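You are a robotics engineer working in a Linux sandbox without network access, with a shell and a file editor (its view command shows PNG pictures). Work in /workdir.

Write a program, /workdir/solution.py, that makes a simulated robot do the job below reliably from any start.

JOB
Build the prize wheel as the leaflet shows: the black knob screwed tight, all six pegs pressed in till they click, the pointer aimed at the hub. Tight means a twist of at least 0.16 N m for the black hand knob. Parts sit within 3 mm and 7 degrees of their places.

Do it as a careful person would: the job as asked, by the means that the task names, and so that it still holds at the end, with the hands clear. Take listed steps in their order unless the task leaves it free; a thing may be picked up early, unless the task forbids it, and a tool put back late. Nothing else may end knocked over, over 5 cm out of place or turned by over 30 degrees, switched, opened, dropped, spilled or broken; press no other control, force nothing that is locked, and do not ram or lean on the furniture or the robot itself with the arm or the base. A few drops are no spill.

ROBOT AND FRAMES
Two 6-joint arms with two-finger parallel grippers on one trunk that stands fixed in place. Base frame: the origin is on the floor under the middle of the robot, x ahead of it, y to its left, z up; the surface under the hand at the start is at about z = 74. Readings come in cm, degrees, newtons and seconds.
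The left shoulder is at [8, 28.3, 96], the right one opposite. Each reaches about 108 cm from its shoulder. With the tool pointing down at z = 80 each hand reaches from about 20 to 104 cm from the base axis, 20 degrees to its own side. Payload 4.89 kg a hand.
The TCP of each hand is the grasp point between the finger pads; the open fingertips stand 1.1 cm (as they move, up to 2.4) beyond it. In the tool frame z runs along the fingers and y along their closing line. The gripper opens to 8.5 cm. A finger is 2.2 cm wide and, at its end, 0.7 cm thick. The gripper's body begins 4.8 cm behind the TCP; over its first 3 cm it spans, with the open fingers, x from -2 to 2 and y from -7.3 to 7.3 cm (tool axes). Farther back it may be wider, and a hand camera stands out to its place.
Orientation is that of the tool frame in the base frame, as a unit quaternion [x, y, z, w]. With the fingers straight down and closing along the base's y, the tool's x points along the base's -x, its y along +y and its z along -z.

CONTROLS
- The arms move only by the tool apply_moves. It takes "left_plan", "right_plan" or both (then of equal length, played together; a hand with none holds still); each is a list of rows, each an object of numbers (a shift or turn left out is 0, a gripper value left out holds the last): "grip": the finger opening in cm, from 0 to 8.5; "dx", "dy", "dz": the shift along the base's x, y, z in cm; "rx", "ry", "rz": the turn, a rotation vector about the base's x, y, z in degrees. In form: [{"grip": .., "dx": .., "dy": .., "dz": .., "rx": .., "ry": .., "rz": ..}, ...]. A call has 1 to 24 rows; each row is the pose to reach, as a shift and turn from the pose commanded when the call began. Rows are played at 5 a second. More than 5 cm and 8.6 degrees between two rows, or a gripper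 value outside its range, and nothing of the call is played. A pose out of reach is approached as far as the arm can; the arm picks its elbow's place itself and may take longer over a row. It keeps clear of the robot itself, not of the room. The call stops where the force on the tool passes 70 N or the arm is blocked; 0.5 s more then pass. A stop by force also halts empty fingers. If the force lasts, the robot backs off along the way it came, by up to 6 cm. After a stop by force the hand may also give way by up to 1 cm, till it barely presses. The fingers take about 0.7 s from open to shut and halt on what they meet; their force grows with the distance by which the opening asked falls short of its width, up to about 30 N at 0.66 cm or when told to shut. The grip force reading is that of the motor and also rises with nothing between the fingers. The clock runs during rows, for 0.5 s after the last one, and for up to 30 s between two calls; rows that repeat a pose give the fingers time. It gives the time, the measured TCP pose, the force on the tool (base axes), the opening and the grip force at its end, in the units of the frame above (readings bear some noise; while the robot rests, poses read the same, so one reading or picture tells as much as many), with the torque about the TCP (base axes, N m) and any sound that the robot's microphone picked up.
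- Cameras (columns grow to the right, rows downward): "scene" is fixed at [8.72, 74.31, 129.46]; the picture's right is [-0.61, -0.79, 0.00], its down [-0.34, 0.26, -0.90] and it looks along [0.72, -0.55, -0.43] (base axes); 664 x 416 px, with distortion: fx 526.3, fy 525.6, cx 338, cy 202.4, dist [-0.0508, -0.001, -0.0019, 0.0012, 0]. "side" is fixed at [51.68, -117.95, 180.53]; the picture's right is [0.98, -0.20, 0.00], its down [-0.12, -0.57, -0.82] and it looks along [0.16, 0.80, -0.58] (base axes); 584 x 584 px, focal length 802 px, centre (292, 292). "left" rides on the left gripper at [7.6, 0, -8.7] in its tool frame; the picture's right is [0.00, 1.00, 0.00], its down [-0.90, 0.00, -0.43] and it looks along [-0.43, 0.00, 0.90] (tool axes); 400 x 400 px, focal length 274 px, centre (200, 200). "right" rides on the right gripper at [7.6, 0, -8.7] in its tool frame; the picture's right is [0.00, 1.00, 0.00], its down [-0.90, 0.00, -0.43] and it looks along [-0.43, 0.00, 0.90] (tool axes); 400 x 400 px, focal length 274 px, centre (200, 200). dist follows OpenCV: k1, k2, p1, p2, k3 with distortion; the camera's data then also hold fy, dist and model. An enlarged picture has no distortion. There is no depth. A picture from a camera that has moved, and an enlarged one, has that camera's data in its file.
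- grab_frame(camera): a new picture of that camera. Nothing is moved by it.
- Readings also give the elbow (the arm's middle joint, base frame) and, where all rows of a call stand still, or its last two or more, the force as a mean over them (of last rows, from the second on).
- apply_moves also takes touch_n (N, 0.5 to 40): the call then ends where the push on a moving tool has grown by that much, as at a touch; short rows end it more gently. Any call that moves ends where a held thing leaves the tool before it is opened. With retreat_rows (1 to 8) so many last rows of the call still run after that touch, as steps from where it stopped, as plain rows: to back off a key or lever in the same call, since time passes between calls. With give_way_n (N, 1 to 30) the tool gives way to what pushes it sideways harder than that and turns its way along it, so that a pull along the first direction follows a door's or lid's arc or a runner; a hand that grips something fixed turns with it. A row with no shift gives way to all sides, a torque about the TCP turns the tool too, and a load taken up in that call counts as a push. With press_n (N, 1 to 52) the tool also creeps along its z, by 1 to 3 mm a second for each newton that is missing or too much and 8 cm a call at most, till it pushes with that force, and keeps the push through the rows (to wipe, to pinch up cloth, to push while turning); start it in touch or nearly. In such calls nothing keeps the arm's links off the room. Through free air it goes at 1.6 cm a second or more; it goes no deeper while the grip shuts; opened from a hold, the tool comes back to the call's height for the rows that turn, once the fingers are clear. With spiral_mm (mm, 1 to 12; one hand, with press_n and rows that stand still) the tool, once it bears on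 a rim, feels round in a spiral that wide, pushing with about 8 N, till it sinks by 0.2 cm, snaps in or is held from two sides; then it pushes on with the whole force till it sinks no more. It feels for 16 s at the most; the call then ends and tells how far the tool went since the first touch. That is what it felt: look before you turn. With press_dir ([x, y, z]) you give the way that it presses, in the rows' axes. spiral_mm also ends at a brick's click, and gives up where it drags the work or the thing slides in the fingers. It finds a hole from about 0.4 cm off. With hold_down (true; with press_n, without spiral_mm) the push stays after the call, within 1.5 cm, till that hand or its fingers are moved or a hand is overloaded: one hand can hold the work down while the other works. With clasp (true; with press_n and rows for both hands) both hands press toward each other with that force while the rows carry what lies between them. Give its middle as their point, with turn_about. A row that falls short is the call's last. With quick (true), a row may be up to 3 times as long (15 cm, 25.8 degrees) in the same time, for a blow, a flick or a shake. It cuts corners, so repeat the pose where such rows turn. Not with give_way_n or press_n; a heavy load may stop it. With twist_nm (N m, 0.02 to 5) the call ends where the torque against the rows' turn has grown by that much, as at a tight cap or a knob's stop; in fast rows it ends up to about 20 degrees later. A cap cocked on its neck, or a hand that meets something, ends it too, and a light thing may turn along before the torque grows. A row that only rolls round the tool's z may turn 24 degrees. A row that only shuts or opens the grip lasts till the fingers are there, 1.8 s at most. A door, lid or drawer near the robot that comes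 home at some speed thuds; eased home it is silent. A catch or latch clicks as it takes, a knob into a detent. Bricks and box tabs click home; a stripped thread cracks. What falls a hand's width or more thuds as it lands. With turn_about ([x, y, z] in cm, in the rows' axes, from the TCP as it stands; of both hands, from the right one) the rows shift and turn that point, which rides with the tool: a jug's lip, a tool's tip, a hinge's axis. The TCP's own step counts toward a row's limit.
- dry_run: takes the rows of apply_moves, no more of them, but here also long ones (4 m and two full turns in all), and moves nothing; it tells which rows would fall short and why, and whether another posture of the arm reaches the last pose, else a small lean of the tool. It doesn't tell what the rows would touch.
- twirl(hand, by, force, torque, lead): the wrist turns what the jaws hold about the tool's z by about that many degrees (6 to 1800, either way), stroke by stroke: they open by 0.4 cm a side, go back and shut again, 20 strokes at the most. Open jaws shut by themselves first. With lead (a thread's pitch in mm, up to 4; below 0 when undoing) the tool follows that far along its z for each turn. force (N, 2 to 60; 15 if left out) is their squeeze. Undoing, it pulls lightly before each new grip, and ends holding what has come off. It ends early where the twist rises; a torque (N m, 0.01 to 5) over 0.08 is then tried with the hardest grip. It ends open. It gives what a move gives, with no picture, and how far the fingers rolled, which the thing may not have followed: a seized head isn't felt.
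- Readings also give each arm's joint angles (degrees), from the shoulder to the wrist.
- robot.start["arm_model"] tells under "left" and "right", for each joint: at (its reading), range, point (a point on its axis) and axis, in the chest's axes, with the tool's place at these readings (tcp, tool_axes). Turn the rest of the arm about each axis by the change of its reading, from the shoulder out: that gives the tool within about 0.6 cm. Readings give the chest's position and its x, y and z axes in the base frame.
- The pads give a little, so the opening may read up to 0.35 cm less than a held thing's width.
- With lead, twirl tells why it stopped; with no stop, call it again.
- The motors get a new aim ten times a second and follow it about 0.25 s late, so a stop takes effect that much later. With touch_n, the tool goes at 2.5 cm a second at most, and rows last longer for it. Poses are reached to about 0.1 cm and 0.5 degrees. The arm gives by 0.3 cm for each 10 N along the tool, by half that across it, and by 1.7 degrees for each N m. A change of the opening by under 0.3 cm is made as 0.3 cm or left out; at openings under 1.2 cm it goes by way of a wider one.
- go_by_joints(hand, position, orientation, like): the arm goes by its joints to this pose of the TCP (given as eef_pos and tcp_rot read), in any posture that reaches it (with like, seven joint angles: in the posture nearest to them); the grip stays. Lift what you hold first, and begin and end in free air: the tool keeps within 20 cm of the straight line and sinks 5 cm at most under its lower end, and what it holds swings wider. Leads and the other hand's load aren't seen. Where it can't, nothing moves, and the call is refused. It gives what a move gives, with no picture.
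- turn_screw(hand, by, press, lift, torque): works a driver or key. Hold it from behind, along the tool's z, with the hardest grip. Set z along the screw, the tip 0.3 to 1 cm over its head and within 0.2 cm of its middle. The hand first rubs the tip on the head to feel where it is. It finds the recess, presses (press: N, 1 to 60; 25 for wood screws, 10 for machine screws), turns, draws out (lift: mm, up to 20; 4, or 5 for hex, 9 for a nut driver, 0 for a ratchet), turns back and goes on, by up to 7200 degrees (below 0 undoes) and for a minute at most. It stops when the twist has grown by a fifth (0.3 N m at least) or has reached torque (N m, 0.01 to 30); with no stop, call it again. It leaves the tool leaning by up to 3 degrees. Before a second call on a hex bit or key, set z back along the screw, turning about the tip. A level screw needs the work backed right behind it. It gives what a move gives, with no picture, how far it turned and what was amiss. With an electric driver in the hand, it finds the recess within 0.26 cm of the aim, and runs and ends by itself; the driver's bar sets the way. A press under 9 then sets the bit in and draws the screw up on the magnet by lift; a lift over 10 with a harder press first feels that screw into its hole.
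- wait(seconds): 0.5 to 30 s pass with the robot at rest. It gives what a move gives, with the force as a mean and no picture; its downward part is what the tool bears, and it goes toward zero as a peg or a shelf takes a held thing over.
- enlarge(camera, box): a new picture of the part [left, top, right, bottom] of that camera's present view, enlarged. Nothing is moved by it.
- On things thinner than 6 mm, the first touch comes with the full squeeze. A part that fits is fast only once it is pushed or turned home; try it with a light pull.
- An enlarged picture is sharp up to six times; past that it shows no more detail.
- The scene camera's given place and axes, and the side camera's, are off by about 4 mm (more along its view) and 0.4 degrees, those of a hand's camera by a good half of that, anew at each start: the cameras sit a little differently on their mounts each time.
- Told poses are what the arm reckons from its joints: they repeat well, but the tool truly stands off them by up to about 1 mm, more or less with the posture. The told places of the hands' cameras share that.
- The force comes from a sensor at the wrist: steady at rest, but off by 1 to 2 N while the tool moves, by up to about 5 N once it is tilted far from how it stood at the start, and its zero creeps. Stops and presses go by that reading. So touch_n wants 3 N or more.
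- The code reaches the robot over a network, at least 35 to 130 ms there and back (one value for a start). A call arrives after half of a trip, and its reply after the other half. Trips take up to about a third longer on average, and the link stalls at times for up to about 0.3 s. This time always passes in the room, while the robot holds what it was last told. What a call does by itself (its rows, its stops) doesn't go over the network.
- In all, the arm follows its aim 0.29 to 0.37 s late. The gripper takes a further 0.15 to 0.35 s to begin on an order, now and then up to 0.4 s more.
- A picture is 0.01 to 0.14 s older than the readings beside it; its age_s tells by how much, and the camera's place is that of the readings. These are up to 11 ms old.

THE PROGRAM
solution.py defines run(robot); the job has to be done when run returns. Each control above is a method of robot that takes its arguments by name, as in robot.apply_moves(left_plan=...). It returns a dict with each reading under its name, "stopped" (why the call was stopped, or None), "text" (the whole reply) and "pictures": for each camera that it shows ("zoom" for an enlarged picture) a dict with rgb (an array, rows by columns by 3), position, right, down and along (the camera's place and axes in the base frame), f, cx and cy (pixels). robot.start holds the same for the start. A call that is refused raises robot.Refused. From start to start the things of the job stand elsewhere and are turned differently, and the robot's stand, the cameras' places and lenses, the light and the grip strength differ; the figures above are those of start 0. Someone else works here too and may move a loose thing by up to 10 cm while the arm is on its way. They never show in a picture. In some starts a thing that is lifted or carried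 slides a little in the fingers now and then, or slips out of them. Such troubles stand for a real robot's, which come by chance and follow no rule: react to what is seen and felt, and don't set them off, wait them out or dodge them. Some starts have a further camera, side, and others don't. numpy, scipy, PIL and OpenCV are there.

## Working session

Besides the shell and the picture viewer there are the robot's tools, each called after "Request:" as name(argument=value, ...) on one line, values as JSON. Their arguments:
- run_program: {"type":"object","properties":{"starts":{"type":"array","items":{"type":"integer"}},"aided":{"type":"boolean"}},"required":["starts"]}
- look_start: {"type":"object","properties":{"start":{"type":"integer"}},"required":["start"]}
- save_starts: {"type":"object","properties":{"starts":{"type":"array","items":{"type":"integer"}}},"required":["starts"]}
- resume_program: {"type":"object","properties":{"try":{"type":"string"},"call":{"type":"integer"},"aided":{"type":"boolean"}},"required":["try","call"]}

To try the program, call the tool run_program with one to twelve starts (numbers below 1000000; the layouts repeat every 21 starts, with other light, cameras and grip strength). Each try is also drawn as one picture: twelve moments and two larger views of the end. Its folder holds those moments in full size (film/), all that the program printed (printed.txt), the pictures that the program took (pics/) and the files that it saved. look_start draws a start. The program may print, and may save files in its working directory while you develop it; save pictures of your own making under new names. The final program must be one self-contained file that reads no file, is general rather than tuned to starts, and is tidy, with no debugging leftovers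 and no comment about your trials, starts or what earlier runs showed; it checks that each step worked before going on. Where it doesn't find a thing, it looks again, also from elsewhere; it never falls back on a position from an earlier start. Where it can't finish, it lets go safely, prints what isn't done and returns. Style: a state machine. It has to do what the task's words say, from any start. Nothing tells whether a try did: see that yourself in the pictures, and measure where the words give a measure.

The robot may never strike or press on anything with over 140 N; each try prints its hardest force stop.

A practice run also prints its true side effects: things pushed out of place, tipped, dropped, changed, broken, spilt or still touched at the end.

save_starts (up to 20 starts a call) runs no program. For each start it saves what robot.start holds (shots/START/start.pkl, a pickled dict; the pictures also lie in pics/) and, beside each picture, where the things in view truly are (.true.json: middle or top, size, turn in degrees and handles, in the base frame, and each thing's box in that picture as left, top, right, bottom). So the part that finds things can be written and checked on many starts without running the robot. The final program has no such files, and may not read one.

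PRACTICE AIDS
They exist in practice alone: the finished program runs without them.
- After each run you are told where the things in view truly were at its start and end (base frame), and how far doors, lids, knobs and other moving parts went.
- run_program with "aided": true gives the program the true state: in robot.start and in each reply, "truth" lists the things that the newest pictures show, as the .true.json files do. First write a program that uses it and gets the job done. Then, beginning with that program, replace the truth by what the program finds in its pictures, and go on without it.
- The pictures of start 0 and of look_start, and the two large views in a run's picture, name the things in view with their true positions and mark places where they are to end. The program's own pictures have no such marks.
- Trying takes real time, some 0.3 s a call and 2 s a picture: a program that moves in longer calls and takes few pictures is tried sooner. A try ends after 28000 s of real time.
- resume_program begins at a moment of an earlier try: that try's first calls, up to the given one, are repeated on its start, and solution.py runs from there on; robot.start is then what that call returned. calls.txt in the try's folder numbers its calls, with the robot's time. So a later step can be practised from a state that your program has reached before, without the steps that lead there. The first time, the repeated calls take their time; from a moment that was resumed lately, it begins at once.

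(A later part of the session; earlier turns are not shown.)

```bash
cd /workdir && cat src/1_geometry.py src/2_kit.py
```

```text
"""Builds the prize wheel: disc, wheel, washer, knob, six pegs, post and pointer, in the leaflet's order.

Parts are found with the hand cameras by fitting their outlines, carried by whichever hand
reaches both ends, and set in by touch. Lengths are in cm, angles in degrees, poses are 4 x 4
matrices in the base frame, but with heights counted from the table. A part's origin is the
middle of the face that it sits on.
"""
import enum
import functools
import itertools
import math
from dataclasses import dataclass

import cv2
import numpy as np
from numpy.linalg import inv, norm
from scipy import ndimage, signal
from scipy.optimize import least_squares
from scipy.spatial.transform import Rotation


# ---------------------------------------------------------------------------- geometry

def frame(xyz=(0, 0, 0), yaw=0.0, pitch=0.0):
    """The pose at xyz that is turned about z by yaw, then about its own y by pitch."""
    cy, sy = math.cos(math.radians(yaw)), math.sin(math.radians(yaw))
    cp, sp = math.cos(math.radians(pitch)), math.sin(math.radians(pitch))
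    return np.array([[cy * cp, -sy, cy * sp, xyz[0]],
                     [sy * cp, cy, sy * sp, xyz[1]],
                     [-sp, 0.0, cp, xyz[2]],
                     [0.0, 0.0, 0.0, 1.0]])


def posed(xyz, axes):
    pose = frame(xyz)
    pose[:3, :3] = axes
    return pose


def nudge(xyz, rotvec):
    return posed(xyz, Rotation.from_rotvec(rotvec, degrees=True).as_matrix())


def raised(pose, dz):
    return frame((0, 0, dz)) @ pose


def tool_at(xyz, yaw=0.0, lean=0.0):
    """A tool pose with a level closing line; the fingers lean from straight down toward the heading yaw."""
    return frame(xyz, yaw, 180.0 - lean)


def apply(pose, points):
    return np.asarray(points, float) @ pose[:3, :3].T + pose[:3, 3]


def wrap(angle, period=360.0):
    return (angle + period / 2) % period - period / 2


def heading(vector):
    return math.degrees(math.atan2(vector[1], vector[0]))


def direction(angle):
    return np.array([math.cos(math.radians(angle)), math.sin(math.radians(angle)), 0.0])


def yaw_of(pose):
    return wrap(heading(pose[:3, 1]) - 90)


def lean_of(tool):
    return math.degrees(math.atan2(tool[:3, 2] @ direction(yaw_of(tool)), -tool[2, 2]))


def tilt_of(pose):
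    return math.degrees(math.acos(np.clip(pose[2, 2], -1, 1)))


def upturned(pose):
    return tilt_of(pose) > 135


def turned(pose, angle, point):
    """The pose turned about the upright through a point."""
    return frame(point, angle) @ frame(-np.asarray(point)) @ pose


def apart(a, b):
    """The level distance between two poses."""
    return norm(a[:2, 3] - b[:2, 3])


def ramp(value, low, high):
    return np.clip((value - low) / (high - low), 0, 1)


def band(value, *corners):
    """0 outside the outer two of four corners, and 1 between the inner two."""
    return ramp(value, *corners[:2]) - ramp(value, *corners[2:])


def lathe(*profile, at=(0, 0), sides=48):
    """The corners of a convex turned body, given as (radius, height) pairs."""
    a = np.arange(sides) * 2 * np.pi / sides
    return np.vstack([np.c_[at[0] + r * np.cos(a), at[1] + r * np.sin(a), np.full(sides, z)] for r, z in profile])


def prism(corners, *heights):
    return np.array([(x, y, z) for z in heights for x, y in corners], float)


def block(*profile, at=(0, 0)):
    """The corners of a convex square body, given as (side, height) pairs."""
    return np.array([(at[0] + i * side / 2, at[1] + j * side / 2, z)
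                     for side, z in profile for i in (-1, 1) for j in (-1, 1)], float)


def star(*heights):
    """The knob's six-lobed head as convex pieces; a hollow lies toward x."""
    rim = [direction(a)[:2] * (1.657 - 0.131 * math.cos(math.radians(6 * a))) for a in np.arange(0, 367.5, 7.5)]
    return [prism([-0.2 * rim[i + 1], *rim[i:i + 3]], *heights) for i in range(0, 48, 2)]


# ---------------------------------------------------------------------------- the kit

def tint(view, red, blue, red_spread, blue_spread):
    """How well each pixel matches a hue, from 0 to 1. Hues are log ratios against the table's green."""
    return np.exp(-0.5 * (((view.red - red) / red_spread) ** 2 + ((view.blue - blue) / blue_spread) ** 2))


def patch_sizes(mask):
    """For each pixel of a mask, the size of the patch that it belongs to."""
    labels = ndimage.label(mask)[0]
    return np.bincount(labels.ravel())[labels]


def cloth(view):
    return tint(view, 0.0, 0.0, 0.10, 0.14)


def off_cloth(view):
    return 1 - cloth(view)


def white(view):
    return tint(view, 0.215, 0.10, 0.09, 0.11) * ramp(view.light, -0.9, -0.4)


def bright(view):
    return white(view) * ramp(view.light, -0.2, 0.2)


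def black(view):
    return tint(view, 0.22, 0.17, 0.11, 0.11)


def dull_black(view):
    neutral = ramp(view.red + view.blue, 0.1, 0.3) * ramp(-np.abs(view.red - view.blue), -0.3, -0.15)
    return neutral * ramp(-view.light, -0.45, -0.1)


def dark(view):
    return ramp(np.median(view.light) - view.light, 0.35, 1.1)


def glossy_black(view):
    return np.maximum(dull_black(view), dark(view))


def walnut(view):
    return band(view.red, 0.15, 0.4, 0.75, 0.95) * band(view.blue, -0.55, -0.35, 0.05, 0.2)


def birch(view):
    return tint(view, 0.35, -0.05, 0.07, 0.09)


def beech(view):
    sheen = 0.1 * ramp(view.light, 0.25, 0.5)
    return band(view.red, 0.36, 0.46, 0.68, 0.8) * ramp(view.blue, -0.7, -0.55) * ramp(sheen - view.blue, 0.14, 0.26)


def brass(view):
    """Its hue lies between the wheel's yellow and orange. A glint can look like those, but is smaller than a sector."""
    yellowish = ramp(-view.blue, 0.25, 0.7) * band(view.red, 0.05, 0.25, 0.85, 1.1)
    paint = (yellowish > 0.1) & (np.abs(view.red - 0.52) > 0.1) & (view.light > 0.25)
    return yellowish * ~(paint & (patch_sizes(paint) > 10 * view.table_scale ** 2))


def scarlet(view):
    return ramp(view.red, 0.6, 1.1) * ramp(-np.abs(view.blue), -0.6, -0.35)


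def painted(view):
    """The wheel's face with its white rim, against the table, the base or its own dark side."""
    face = np.maximum(bright(view), ramp(np.hypot(view.red - 0.3, view.blue), 0.45, 0.7) * ramp(view.light, -0.5, -0.1))
    return cv2.morphologyEx(face, cv2.MORPH_CLOSE, cv2.getStructuringElement(cv2.MORPH_ELLIPSE, (7, 7)))


SECTOR_HUES = ((0.64, 0.91), (-0.42, 0.70), (-0.54, -0.49), (0.35, -1.10), (0.76, -0.82), (1.37, 0.03))

PEG_TRAY, PARTS_TRAY = 1.55, 2.05
BASE_TOP, AXLE_TOP, SOCKET = 2.0, 7.2, 11.2
WHEEL_SEAT, WHEEL_FACE, HUB_TOP, KNOB_SEAT, POST_SHOULDER = 2.8, 3.8, 5.6, 6.2, 4.6
LEVELS = (0.0, PEG_TRAY, PARTS_TRAY, WHEEL_FACE)        # what a loose part can rest on
HOLE_RING = 7.4
THREAD_PITCH = 0.125
FAIR_FIT = 0.62             # the share of a part's outline that has to be found in a picture


@dataclass(frozen=True, eq=False)
class Kind:
    name: str
    solid: list             # convex pieces of the whole body
    marks: list             # (pieces, colour): the outlines by which it is located
    blob: object = None     # the colour by which it is first noticed
    fallen: tuple = ()      # (tilt, marks) for each way in which it can lie after a fall
    fallen_fit: float = FAIR_FIT    # how well those marks have to fit
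    stands: bool = False    # whether it can be stood up again on the bare table
    width: float = 0.0      # between the pads
    waist: tuple = (0, 0, 0)    # the point that the pads close on
    tips: float = 0.0       # height of the fingertips over its origin when held
    grips: tuple = ()       # headings in its own frame at which the pads lie flat; none for a round one
    period: int = 0         # the least turn that brings it onto itself; 0 for a round one
    easy_lean: int = 0      # the fingers lean farther than this only where they must
    tray: float = 0.0       # height of its tray
    stroke: float = 0.0     # the way from first touch to its seat

    def points(self):
        return np.vstack(self.solid)

    @property
    def radius(self):
        return norm(self.points[:, :2], axis=1).max()

    @property
    def top(self):
        return self.points[:, 2].max()

    @property
    def bottom(self):
        return self.points[:, 2].min()

    def lying(self, pose):
        return bool(self.fallen) and tilt_of(pose) > 30

    def marks_in(self, pose):
        return min([(0, self.marks), *self.fallen], key=lambda way: abs(way[0] - tilt_of(pose)))[1]

    def turn_spread(self, pose):
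        """How far a fit may turn the part; not at all if it looks the same at every turn."""
        return 30.0 * bool(self.period or self.lying(pose))

    def lowest(self, pose):
        return apply(pose, self.points)[:, 2].min()

    def resting(self, pose, level):
        """The pose moved up or down till the part rests on a level."""
        return raised(pose, level - self.lowest(pose))

    def off_level(self, pose):
        """How far the part would have to rise to rest on the nearest level, or to stand in a hole there."""
        heights = [self.lowest(pose)] + [pose[2, 3]] * (not self.lying(pose))
        return min((level - z for level in LEVELS for z in heights), key=abs)

    def oddness(self, pose):
        """How much a pose speaks against the fit that gave it: off a level, fallen over or sunk into the table."""
        return 0.25 * min(abs(self.off_level(pose)), 1) + 0.04 * self.lying(pose) + 0.2 * (self.lowest(pose) < -0.3)


def _base():
    rounds = np.linspace((9.98, 0.0), (2.72, 10.99), 6)
    slab = [lathe((r, 0), (r, BASE_TOP), at=(x, 0), sides=96) for r, x in rounds]
    axle = [lathe((0.6, BASE_TOP), (0.6, AXLE_TOP))]
    return Kind('base', slab + axle, [([np.vstack([slab[0], slab[-1]])], off_cloth)])


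def _disc():
    body = [lathe((2.6, 0), (2.6, 0.8))]
    return Kind('disc', body, [(body, white)], white,
                width=5.2, waist=(0, 0, 0.5), tips=0.12, easy_lean=10, stroke=AXLE_TOP - BASE_TOP)


def _wheel():
    hub = [lathe((1.667, 1.0), (1.667, 2.7), (1.567, 2.8))]
    holes = [lathe((0.3, 1.0), at=HOLE_RING * direction(a), sides=16) for a in range(0, 360, 60)]
    marks = [([lathe((8.81, 1.0), sides=96)], painted), (holes, dark), (hub, beech)]
    return Kind('wheel', [lathe((8.8, 0), (8.8, 1.0), sides=96)] + hub, marks,
                width=3.31, waist=(0, 0, 2.0), tips=1.2, period=360, easy_lean=15, stroke=AXLE_TOP - WHEEL_SEAT)


def _washer():
    body = [lathe((1.4, 0), (1.4, 0.5))]
    return Kind('washer', body, [(body, brass)], brass,
                width=2.8, waist=(0, 0, 0.35), tips=0.03, easy_lean=6, tray=PARTS_TRAY, stroke=AXLE_TOP - HUB_TOP)


def _knob():
    """On its side it can lie at any roll, so there its head counts as round, and fits less well."""
    body = [lathe((1.0, 0), (1.0, 1.2)), lathe((1.69, 1.2), (1.69, 2.38))]
    dome = [lathe((1.2, 2.38), (0.8, 2.6))]
    fallen = ((58, [(body, glossy_black)]), (90, [(body, glossy_black)]), (180, [(star(1.2), black)]))
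    return Kind('knob', body + dome, [(star(2.38), black)], glossy_black, fallen, fallen_fit=0.47, stands=True,
                width=3.42, waist=(0, 0, 1.8), tips=1.0, grips=tuple(range(0, 360, 60)), period=60,
                stroke=AXLE_TOP - KNOB_SEAT)


def _peg():
    body = [lathe((0.655, 0), (0.655, 1.81), (0.57, 2.05), (0.37, 2.2), sides=32)]
    pin = [lathe((0.3, 0), (0.3, -0.75), (0.18, -0.9), sides=16)]
    fallen = tuple((tilt, [(body, white), (pin, beech)]) for tilt in (90, 180))
    return Kind('peg', body + pin, [(body, white)], white, fallen, fallen_fit=0.5,
                width=1.3, waist=(0, 0, 1.15), tips=0.4, easy_lean=30, tray=PEG_TRAY, stroke=0.9)


def _post():
    body = [block((2.0, 0), (2.0, 2.52)), block((1.1, 2.52), (1.1, 3.6), (0.72, 3.8))]
    tenon = [block((1.4, 0), (1.4, -1.22), (1.1, -1.4))]
    return Kind('post', body + tenon, [(body, beech)], beech, ((90, [(body + tenon, beech)]),), stands=True,
                width=2.0, waist=(0, 0, 1.9), tips=1.2, grips=(0, 90, 180, 270), period=90, easy_lean=30,
                tray=PARTS_TRAY, stroke=1.4)


def _pointer():
    """The tip lies toward -x."""
    head = [(-2.92, 0), (-1.11, 1.4), (-1.11, -1.4)]
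    halves = [[(-1.4, 1.1 * s), (2.2, 1.1 * s), (1.71, 0), (-1.4, -1.1 * s)] for s in (1, -1)]
    body = [prism(corners, 0, 1.0) for corners in [head] + halves]
    return Kind('pointer', body, [(body, scarlet)], scarlet,
                width=2.2, waist=(0.45, 0, 0.55), tips=0.1, grips=(0, 180), period=360, easy_lean=10,
                tray=PARTS_TRAY, stroke=1.2)


BASE, DISC, WHEEL, WASHER, KNOB = _base(), _disc(), _wheel(), _washer(), _knob()
PEG, POST, POINTER = _peg(), _post(), _pointer()
PEG_HOLE = [([lathe((0.307, 0), sides=24)], dark)]
POST_HOLE = [([block((1.425, 0))], dark)]
```

```bash
cd /workdir && cat src/4_arm.py src/5_plan.py
```

```text
# ---------------------------------------------------------------------------- the arms

WIDE = 8.5
MOUNT = posed((7.57, 0, -8.65), np.array([[0, 1, 0], [-0.9026, 0, -0.4305], [-0.4305, 0, 0.9026]]).T)
ARM_LENGTH, WRIST_OFFSET, WRIST_LINK, WRIST_TO_TCP = 81.7, 13.4, 10.0, 24.2
TABLE = 74.0                # a first guess; each arm measures the table's height for itself
CRUISE = 10.4               # the lowest point of hand and load travels this far over the table
PARKING = np.array([44.0, 46.0, 26.0])      # for the left hand, and mirrored for the right
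DOWN = [0.0, 0.0, -1.0]
PRESS_GIVE = 0.054          # cm for each newton


class Setback(Exception):
    """A step went wrong, and the job has to look again before it goes on."""


def tip_length(opening):
    """How far the fingertips stand beyond the TCP."""
    return float(np.interp(opening, (0, 1.3, 2.5, 4.0, 5.5, 7.0, 8.5), (2.36, 2.39, 2.35, 2.2, 1.96, 1.58, 1.06)))


def box(*layers):
    """The corners of a body in the tool frame, from layers of (least x, most x, least y, most y, z)."""
    return np.array([(x, y, z) for x0, x1, y0, y1, z in layers for x in (x0, x1) for y in (y0, y1)], float)


def hand_pieces(opening):
    """The fingers, their links and the palm, as convex pieces in the tool frame."""
    tip, half = tip_length(opening), opening / 2
    finger = [box((-0.85, 0.85, half, half + 0.7, tip), (-1.1, 1.1, half, half + 0.7, tip - 0.4),
                  (-1.1, 1.1, half, half + 0.7, tip - 3.8)),
              box((-0.8, 0.8, half + 0.7, half + 1.0, tip - 0.65), (-0.8, 0.8, half + 0.7, half + 1.45, tip - 1.1),
                  (-1.3, 1.3, half + 0.5, half + 1.45, tip - 3.6)),
              box((-1.6, 1.6, half + 0.1, half + 2.6, tip - 3.6), (-2, 2, 0.7 + 0.3 * half, 6.4 + 0.22 * half, -6.5))]
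    return finger + [piece * (1, -1, 1) for piece in finger] + [box((-2, 2, -3, 3, -4.8), (-2, 2, -3, 3, -6.5))]


@functools.lru_cache(None)
def hand_points(opening):
    """Points along all edges of the hand, with its camera and what stands out behind, in the tool frame."""
    rear = [box((6.3, 9.8, -1.5, 1.5, -8.0), (6.3, 9.8, -1.5, 1.5, -11.2)),
            box((-5.3, 6.3, -1.5, 1.5, -8.0), (-5.3, 6.3, -3.8, 3.8, -11.7))]
    pairs = np.array([pair for piece in hand_pieces(opening) + rear for pair in itertools.combinations(piece, 2)])
    share = np.linspace(0, 1, 7)[:, None, None]
    points = (pairs[:, 0] * (1 - share) + pairs[:, 1] * share).reshape(-1, 3)
    return points[np.unique(np.round(points / 0.45), axis=0, return_index=True)[1]]


class Arm:
    """One arm with its gripper and camera. The closing line is always kept level."""

    def __init__(self, robot, name):
        self.robot, self.name, self.reading = robot, name, robot.start
        self.side = 1 if name == 'left' else -1
        self.shoulder = np.array([6.0, 42.0 * self.side, 96.0 - TABLE])
        self.mount, self.table, self.calibrated = MOUNT, TABLE, False
        self.aim = self.pose                    # the pose last commanded
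        self.snapped = False                    # whether a snap was heard since this was last cleared
        self.load, self.hold = None, None       # the kind of part in the fingers and its pose in the tool frame
        self.width = None                       # the opening with that part in them

    @property
    def pose(self):
        axes = Rotation.from_quat(self.reading[f'{self.name}_tcp_rot']).as_matrix()
        return raised(posed(self.reading[f'{self.name}_eef_pos'], axes), -self.table)

    @property
    def opening(self):
        return self.reading[f'{self.name}_opening']

    @property
    def force(self):
        return np.array(self.reading[f'{self.name}_wrist_force'])

    @property
    def twist(self):
        """The torque against a clockwise turn."""
        return self.reading[f'{self.name}_torque'][2]

    @property
    def roll(self):
        return self.posture(self.aim)[1]

    def outward(self, point):
        """The heading of the arm's plane with the wrist over a point."""
        way = point[:2] - self.shoulder[:2]
        return heading(way) + self.side * math.degrees(math.asin(WRIST_OFFSET / max(norm(way), 20)))

    def posture(self, tool):
        """For a tool pose: how much farther the arm could stretch, the wrist's roll and the wrist's first joint."""
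        wrist = tool[:3, 3] - WRIST_TO_TCP * tool[:3, 2]
        plane = self.outward(wrist)
        link = np.cross(tool[:3, 2], direction(plane + 90))
        link /= norm(link)
        joint = wrist - WRIST_LINK * link
        spare = ARM_LENGTH - math.hypot((joint - self.shoulder) @ direction(plane), joint[2] - self.shoulder[2])
        return spare, -heading((-tool[:3, 0] @ link, tool[:3, 1] @ link)), joint

    def within_reach(self, tool, margin=0.6):
        """The pose drawn toward the shoulder as far as it has to be."""
        while self.posture(tool)[0] < margin:
            tool = frame(-0.3 * direction(heading(tool[:2, 3] - self.shoulder[:2]))) @ tool
        return tool

    def lowest(self, tool):
        """The height of the lowest point of hand and load."""
        points = hand_points(0.0)
        if self.load:
            points = np.vstack([points, apply(self.hold, self.load.points)])
        return apply(tool, points)[:, 2].min()

    def aloft(self, tool):
        return self.within_reach(raised(tool, max(CRUISE - self.lowest(tool), 0)))

    def facing(self, point, distance, turn=0.0, floor=0.0):
        """A pose with a point that far ahead of the TCP and the hand above a floor; it leans out as far as needed."""
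        for lean in range(0, 30, 5):
            tool = tool_at(point, self.outward(point) + turn, lean * math.cos(math.radians(turn))) @ frame((0, 0, -distance))
            tool = raised(tool, max(floor - self.lowest(tool), 0))
            if self.posture(tool)[0] > 1:
                break
        return self.within_reach(tool)

    def vantage(self, point, distance, turn=0.0):
        return self.facing(point, distance, turn, CRUISE)

    def call(self, control, **arguments):
        """Gives an order. Returns why it was stopped, or None."""
        self.reading = getattr(self.robot, control)(**arguments)
        self.snapped |= 'snap' in str(self.reading.get('heard'))
        stopped = self.reading['stopped'] or ('out of reach' if 'out of reach' in self.reading['text'] else None)
        # The motors leave a small error standing. Only what goes beyond it tells that the aim has changed.
        pose = self.pose
        shift = np.clip(self.aim[:3, 3] - pose[:3, 3], -0.06, 0.06)
        turn = np.clip(Rotation.from_matrix(self.aim[:3, :3] @ pose[:3, :3].T).as_rotvec(degrees=True), -0.3, 0.3)
        exact = stopped is None and control == 'apply_moves' and 'press_n' not in arguments
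        self.aim = posed(pose[:3, 3] + shift, nudge(shift, turn)[:3, :3] @ pose[:3, :3]) if exact else pose
        if self.load and self.opening < self.width - 0.4:
            kind, self.load = self.load, None
            raise Setback(f'the {kind.name} slipped out of the fingers')
        return stopped

    def play(self, rows, **options):
        return self.call('apply_moves', **{f'{self.name}_plan': rows}, **options)

    def move(self, *poses, step=3.5, grip=None, **options):
        """Goes in straight legs through the poses, step cm a row. Returns why it was stopped, or None."""
        def place(tool):
            middle = self.outward(tool[:3, 3])
            return np.r_[tool[:3, 3], middle + wrap(yaw_of(tool) - middle), lean_of(tool)]
        path = []
        for leg in itertools.pairwise((self.aim, *poses)):
            a, b = map(place, leg)
            margin = min(0.6, *(self.posture(end)[0] for end in leg)) - 0.05
            rows = math.ceil(norm((b - a)[:3]) / step + norm((b - a)[3:]) / 7.5 - 0.05)
            path += [self.within_reach(tool_at(p[:3], *p[3:]), margin) for p in np.linspace(a, b, rows + 1)[1:]]
        return self.follow(path + [poses[-1]], grip, **options)

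    def follow(self, path, grip=None, **options):
        """Plays one row for each pose. Returns why it was stopped, or None."""
        for first in range(0, len(path), 20):
            now, leg = self.aim, path[first:first + 20]
            rows = [row(tool[:3, 3] - now[:3, 3], tool[:3, :3] @ now[:3, :3].T, grip) for tool in leg]
            self.aim = leg[-1]
            if stopped := self.play(rows, **options):
                return stopped
        return None

    def go(self, *poses, **options):
        """A move through free air."""
        if self.move(*poses, **options):
            raise Setback(f'the {self.name} arm was stopped on its way')

    def travel(self, goal, grip=None):
        """Goes up, across and down to a pose. An arm that is stopped turns back, so as not to be caught there."""
        start = self.aloft(self.aim)
        if self.move(start, self.aloft(goal), goal, step=2.5 if self.load else 4.0, grip=grip):
            self.move(self.aloft(self.aim), start, touch_n=10)
            raise Setback(f'the {self.name} arm could not get through')

    def press(self, force, rows=5, **options):
        """Pushes straight down on the spot."""
        return self.play([row()] * rows, press_n=force, press_dir=DOWN, **options)

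    def wring(self, axis, angle, force):
        """Pushes down and turns to and fro about the upright through a point, so that what is pushed doesn't bind."""
        path = [turned(self.aim, angle * math.sin(i * math.pi / 6), axis) for i in range(13)]
        self.follow(path, press_n=force, press_dir=DOWN)

    def ease_off(self):
        """Takes back what a push has left the arm's aim below the hand."""
        self.play([row((0, 0, PRESS_GIVE * max(self.force[2], 0)))])

    def screw(self, axis, angle, step, lead=0.0, **options):
        """Turns clockwise straight above a point, step degrees a row, and sinks by lead cm a turn."""
        angles = np.linspace(0, angle, max(math.ceil(abs(angle) / step), 1) + 1)[1:]
        path = [tool_at((*axis[:2], self.aim[2, 3] - lead * a / 360), yaw_of(self.aim) - a) for a in angles]
        return self.follow(path + path[-1:] * 2, **options)

        self.play([row(grip=opening)])

    def picture(self):
        picture, = self.robot.grab_frame(camera=self.name)['pictures'].values()
        return picture

    def colour(self):
        """The table's colour as this camera shows it, taken at its first look."""
        return table_colour(self.picture()['rgb'])

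    def look(self, point=None, size=None):
        """The camera's whole view, or the part that many cm wide round a point, enlarged."""
        if point is None:
            picture = self.picture()
        else:
            whole = self.robot.start['pictures'][self.name]
            side = whole['rgb'].shape[0]
            x, y, depth = apply(inv(self.pose @ self.mount), point)
            half = int(np.clip(whole['f'] * size / max(depth, 1) / 2, side / 12 + 1, side / 2 - 1))
            u, v = (int(np.clip(side / 2 + whole['f'] * a / max(depth, 1), half, side - half)) for a in (x, y))
            picture = self.robot.enlarge(camera=self.name, box=[u - half, v - half, u + half, v + half])['pictures']['zoom']
        axes = Rotation.from_matrix(np.c_[picture['right'], picture['down'], picture['along']] @ MOUNT[:3, :3].T)
        view = View(picture, self.colour, posed(self.pose[:3, 3], axes.as_matrix()), self.mount)
        view.hide(hand_pieces(self.opening), view.tool)
        return view

    def look_past(self, point=None, size=None):
        """A view in which the part in the fingers counts as hidden too."""
        view = self.look(point, size)
        if self.load:
            view.hide(self.load.solid, view.tool @ self.hold)
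        return view


def row(shift=(0, 0, 0), turn=np.eye(3), grip=None):
    values = (*shift, *Rotation.from_matrix(turn).as_rotvec(degrees=True))
    entries = dict(zip(('dx', 'dy', 'dz', 'rx', 'ry', 'rz'), map(float, values)))
    return entries if grip is None else {**entries, 'grip': float(grip)}


# ---------------------------------------------------------------------------- choosing a hand and a grasp

JAW_GAP = 1.2               # the jaws are this much wider than a part that they are about to take
LET_GO = 0.6                # and this much wider than one that they release
LEANS = (0, 3, -3, 6, -6, 10, -10, 15, -15, 20, -20, 25, -25, 30, -30)
RIGHTING_LEANS = (30, 55, 60, -30, -55, -60)    # against the axis of a lying part, so that it can be stood up
REGRASP = 10                # the cost of one more grasp on a part's way
DEAD_END = 40               # the cost of a resting place from which no grasp leads on
PAD = np.array([(x, 0, -z) for x in np.linspace(-1.1, 1.1, 45) for z in np.arange(0, 3.8, 0.05)
                if abs(x) < 0.86 + 0.625 * z])      # points of a finger pad, from its tip


@dataclass
class Grasp:
    cost: float
    arm: Arm
    tool: np.ndarray
    width: float            # of the part, along the closing line
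    snug: bool              # whether the part is held so that it can be fitted; if not, it can only be moved aside


def pillars(things):
    """Rows of (x, y, radius, top): upright cylinders round the pieces of (kind, pose) pairs."""
    rows = []
    for kind, pose in things:
        for piece in kind.solid:
            points = apply(pose, piece)
            middle = (points.min(axis=0) + points.max(axis=0))[:2] / 2
            rows.append((*middle, norm(points[:, :2] - middle, axis=1).max(), points[:, 2].max()))
    return np.reshape(rows, (-1, 4))


def pads_over(point, tips, yaw, lean, width):
    """The tool pose with the middle of the pads on a point and the fingertips at a height."""
    pad = apply(tool_at((0, 0, 0), yaw, lean), PAD + (0, 0, tip_length(width)))
    height = tips - pad[:, 2].min()
    off_level = np.abs(pad[:, 2] + height - point[2])
    level = pad[off_level < off_level.min() + 0.08]
    return tool_at((*(point[:2] - level[:, :2].mean(axis=0)), height), yaw, lean)


def snug_grasps(kind, pose):
    """(cost, tool pose, width) for the grasps that hold a part square to its axis, with a level closing line."""
    leans = RIGHTING_LEANS if kind.lying(pose) else LEANS
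    floor = kind.lowest(pose) + min(kind.tips, 0.1)
    headings = kind.grips or range(0, 360, 15)
    if upturned(pose):
        pose = pose @ frame(2 * np.array(kind.waist), pitch=180)
    if tilt_of(pose) > 1:
        uphill = heading(pose[2, :2])
        headings = [a for a in (uphill, uphill + 180) if min((abs(wrap(a - grip)) for grip in kind.grips), default=0) < 8]
    for yaw, lean in itertools.product(headings, leans):
        tool = pose @ pads_over(np.array(kind.waist), kind.tips, yaw, lean, kind.width)
        tool = raised(tool, max(floor - apply(tool, PAD + (0, 0, tip_length(kind.width)))[:, 2].min(), 0))
        yield 0.0 if leans is RIGHTING_LEANS else 0.4 * max(abs(lean) - kind.easy_lean, 0), tool, kind.width


def loose_grasps(kind, pose):
    """(cost, tool pose, width) for grasps from any side and off the middle, for a part that is hard to get at."""
    for turn in range(0, 360, 15):
        axes = frame(yaw=yaw_of(pose) + turn)
        points = apply(inv(axes) @ pose, kind.points)
        low, high = points.min(axis=0), points.max(axis=0)
        width = high[1] - low[1]
        for aside, lean in itertools.product((0, 0.4, -0.4, 0.8, -0.8), (0, 15, -15, 30)) if width < WIDE - JAW_GAP else ():
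            middle = (low + high) / 2 + (aside, 0, 0)
            tool = axes @ pads_over(middle, max(low[2] + 0.1, middle[2] - 0.8), 0, lean, width)
            yield 2 + 3 * abs(aside) + 3 * abs(math.sin(math.radians(2 * turn))) + width / 2, tool, width


def clearance(tool, opening, obstacles):
    """The least gap between the hand and the obstacles."""
    points = apply(tool, hand_points(round(opening, 1)))
    near = obstacles[obstacles[:, 3] > points[:, 2].min()]
    near = near[norm(near[:, :2] - tool[:2, 3], axis=1) < near[:, 2] + 17]
    points = points[points[:, 2] < near[:, 3].max(initial=0) + 1]
    aside = np.hypot(points[:, :1] - near[:, 0], points[:, 1:2] - near[:, 1]) - near[:, 2]
    return np.maximum(aside, points[:, 2:] - near[:, 3]).min(initial=9.0)


def strain(arm, tool, opening, rise, obstacles):
    """How awkward a pose is, with a straight way of rise above it; infinite if it can't be taken."""
    spare, roll, joint = arm.posture(raised(tool, rise))
    if spare < 0.6 or abs(roll) > 155 or abs(tool[2, 1]) > 0.15 or not -62 < lean_of(tool) < 37:
        return math.inf
    if joint[2] - rise < 10 or norm((joint - PARKING * (1, -arm.side, 1))[:2]) < 30:
        return math.inf
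    gap = clearance(tool, opening, obstacles)
    if gap < 0.15:
        return math.inf
    stretch = 0.4 * max(3 - spare, 0) + 3 * max(1.6 - spare, 0)
    return abs(lean_of(tool)) / 10 + (roll / 70) ** 2 + 3 * max(1 - gap, 0) + stretch


def find_grasps(arms, kind, pose, obstacles, snug=True):
    """The grasps that the arms can take, the easiest first."""
    grasps = [Grasp(cost + strain(arm, tool, width + JAW_GAP, kind.top, obstacles), arm, tool, width, snug)
              for cost, tool, width in (snug_grasps if snug else loose_grasps)(kind, pose) for arm in arms]
    return sorted((grasp for grasp in grasps if grasp.cost < math.inf), key=lambda grasp: grasp.cost)


def way_out(kind, pose, obstacles):
    """The level shift that takes a hemmed-in part into the most room."""
    points = apply(pose, kind.points)[:, None, :2]

    def room(shift):
        return (norm(points + shift[:2] - obstacles[:, :2], axis=2) - obstacles[:, 2]).min(initial=9.0)
    return 3 * max(map(direction, range(0, 360, 15)), key=lambda way: sum(room(way * k) for k in (1, 2, 3)))


def clear_of(point, obstacles):
    """The obstacles without those that stand on a point, as what a part is threaded on does."""
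    return obstacles[norm(obstacles[:, :2] - point[:2], axis=1) > 1.2]


def placing_strain(arm, kind, tool, width, goal, obstacles):
    """How awkward it is to set a part at a goal with the tool in a pose. The knob is screwed on from straight above."""
    if kind is KNOB and goal[2, 3] > HUB_TOP and tilt_of(tool) < 178:
        return math.inf
    return strain(arm, tool, width + LET_GO, kind.stroke + 1, clear_of(goal[:, 3], obstacles))


def placeable(arms, kind, seat, obstacles):
    """Whether any grasp at all can bring a part to a seat."""
    return any(placing_strain(arm, kind, tool, width, seat, obstacles) < math.inf
               for _, tool, width in snug_grasps(kind, seat) for arm in arms)


def best_turn(arm, kind, hold, width, goal, obstacles):
    """The cost of setting a held part at a goal, and the best of the turns that leave the part looking the same."""
    return min((placing_strain(arm, kind, goal @ frame(yaw=turn) @ inv(hold), width, goal, obstacles), turn)
               for turn in range(0, 360, kind.period or 15))


def easiest(grasps, kind, pose, goal, obstacles):
    """The cost of the easiest way to take a part to a goal in one grasp, and that grasp; None if there is none."""
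    best, placing = (math.inf, None), {}
    for grasp in grasps:
        if grasp.cost >= best[0]:
            break
        hold = inv(grasp.tool) @ pose
        alike = grasp.snug and not kind.period and tilt_of(goal) < 1
        key = (grasp.arm, round(hold[0, 2], 2)) if alike else id(grasp)
        if key not in placing:
            placing[key] = best_turn(grasp.arm, kind, hold, grasp.width, goal, obstacles)[0]
        if grasp.cost + placing[key] < best[0]:
            best = grasp.cost + placing[key], grasp
    return best


def onward_cost(arms, kind, pose, seat, obstacles):
    """The cost of the next move from a pose: to the seat, or for a lying part, to stand it up where it is."""
    grasps = find_grasps(arms, kind, pose, obstacles)
    cost = easiest(grasps, kind, pose, seat, obstacles)[0]
    if cost == math.inf and kind.stands and kind.lying(pose):
        cost = easiest(grasps, kind, pose, kind.resting(frame(pose[:3, 3]), 0), obstacles)[0] + REGRASP
    return cost


def plan_rest(grasps, kind, pose, spots, seat, obstacles, arms):
    """The cost, grasp and resting pose of the best way to one of some free spots, with the next move in mind."""
    laid = frame(pitch=90) if upturned(pose) else pose
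    laid = kind.resting(frame(-apply(laid, kind.waist)) @ laid, 0)
    ways = [(grasps, frame(yaw=yaw) @ laid) for yaw in range(0, 360 if tilt_of(pose) > 1 else kind.period or 1, 30)]
    if kind.stands and kind.lying(pose):
        ways.insert(0, ([grasp for grasp in grasps if grasp.snug], kind.resting(frame(), 0)))
    best = math.inf, None, None
    for spot, (options, attitude) in itertools.product(spots, ways):
        rest = frame((*spot, 0)) @ attitude
        cost, grasp = easiest(options, kind, pose, rest, obstacles)
        if cost < best[0]:
            cost += min(onward_cost(arms, kind, rest, seat, obstacles), DEAD_END) + REGRASP * kind.lying(rest)
            best = min(best, (cost, grasp, rest), key=lambda way: way[0])
    return best
```

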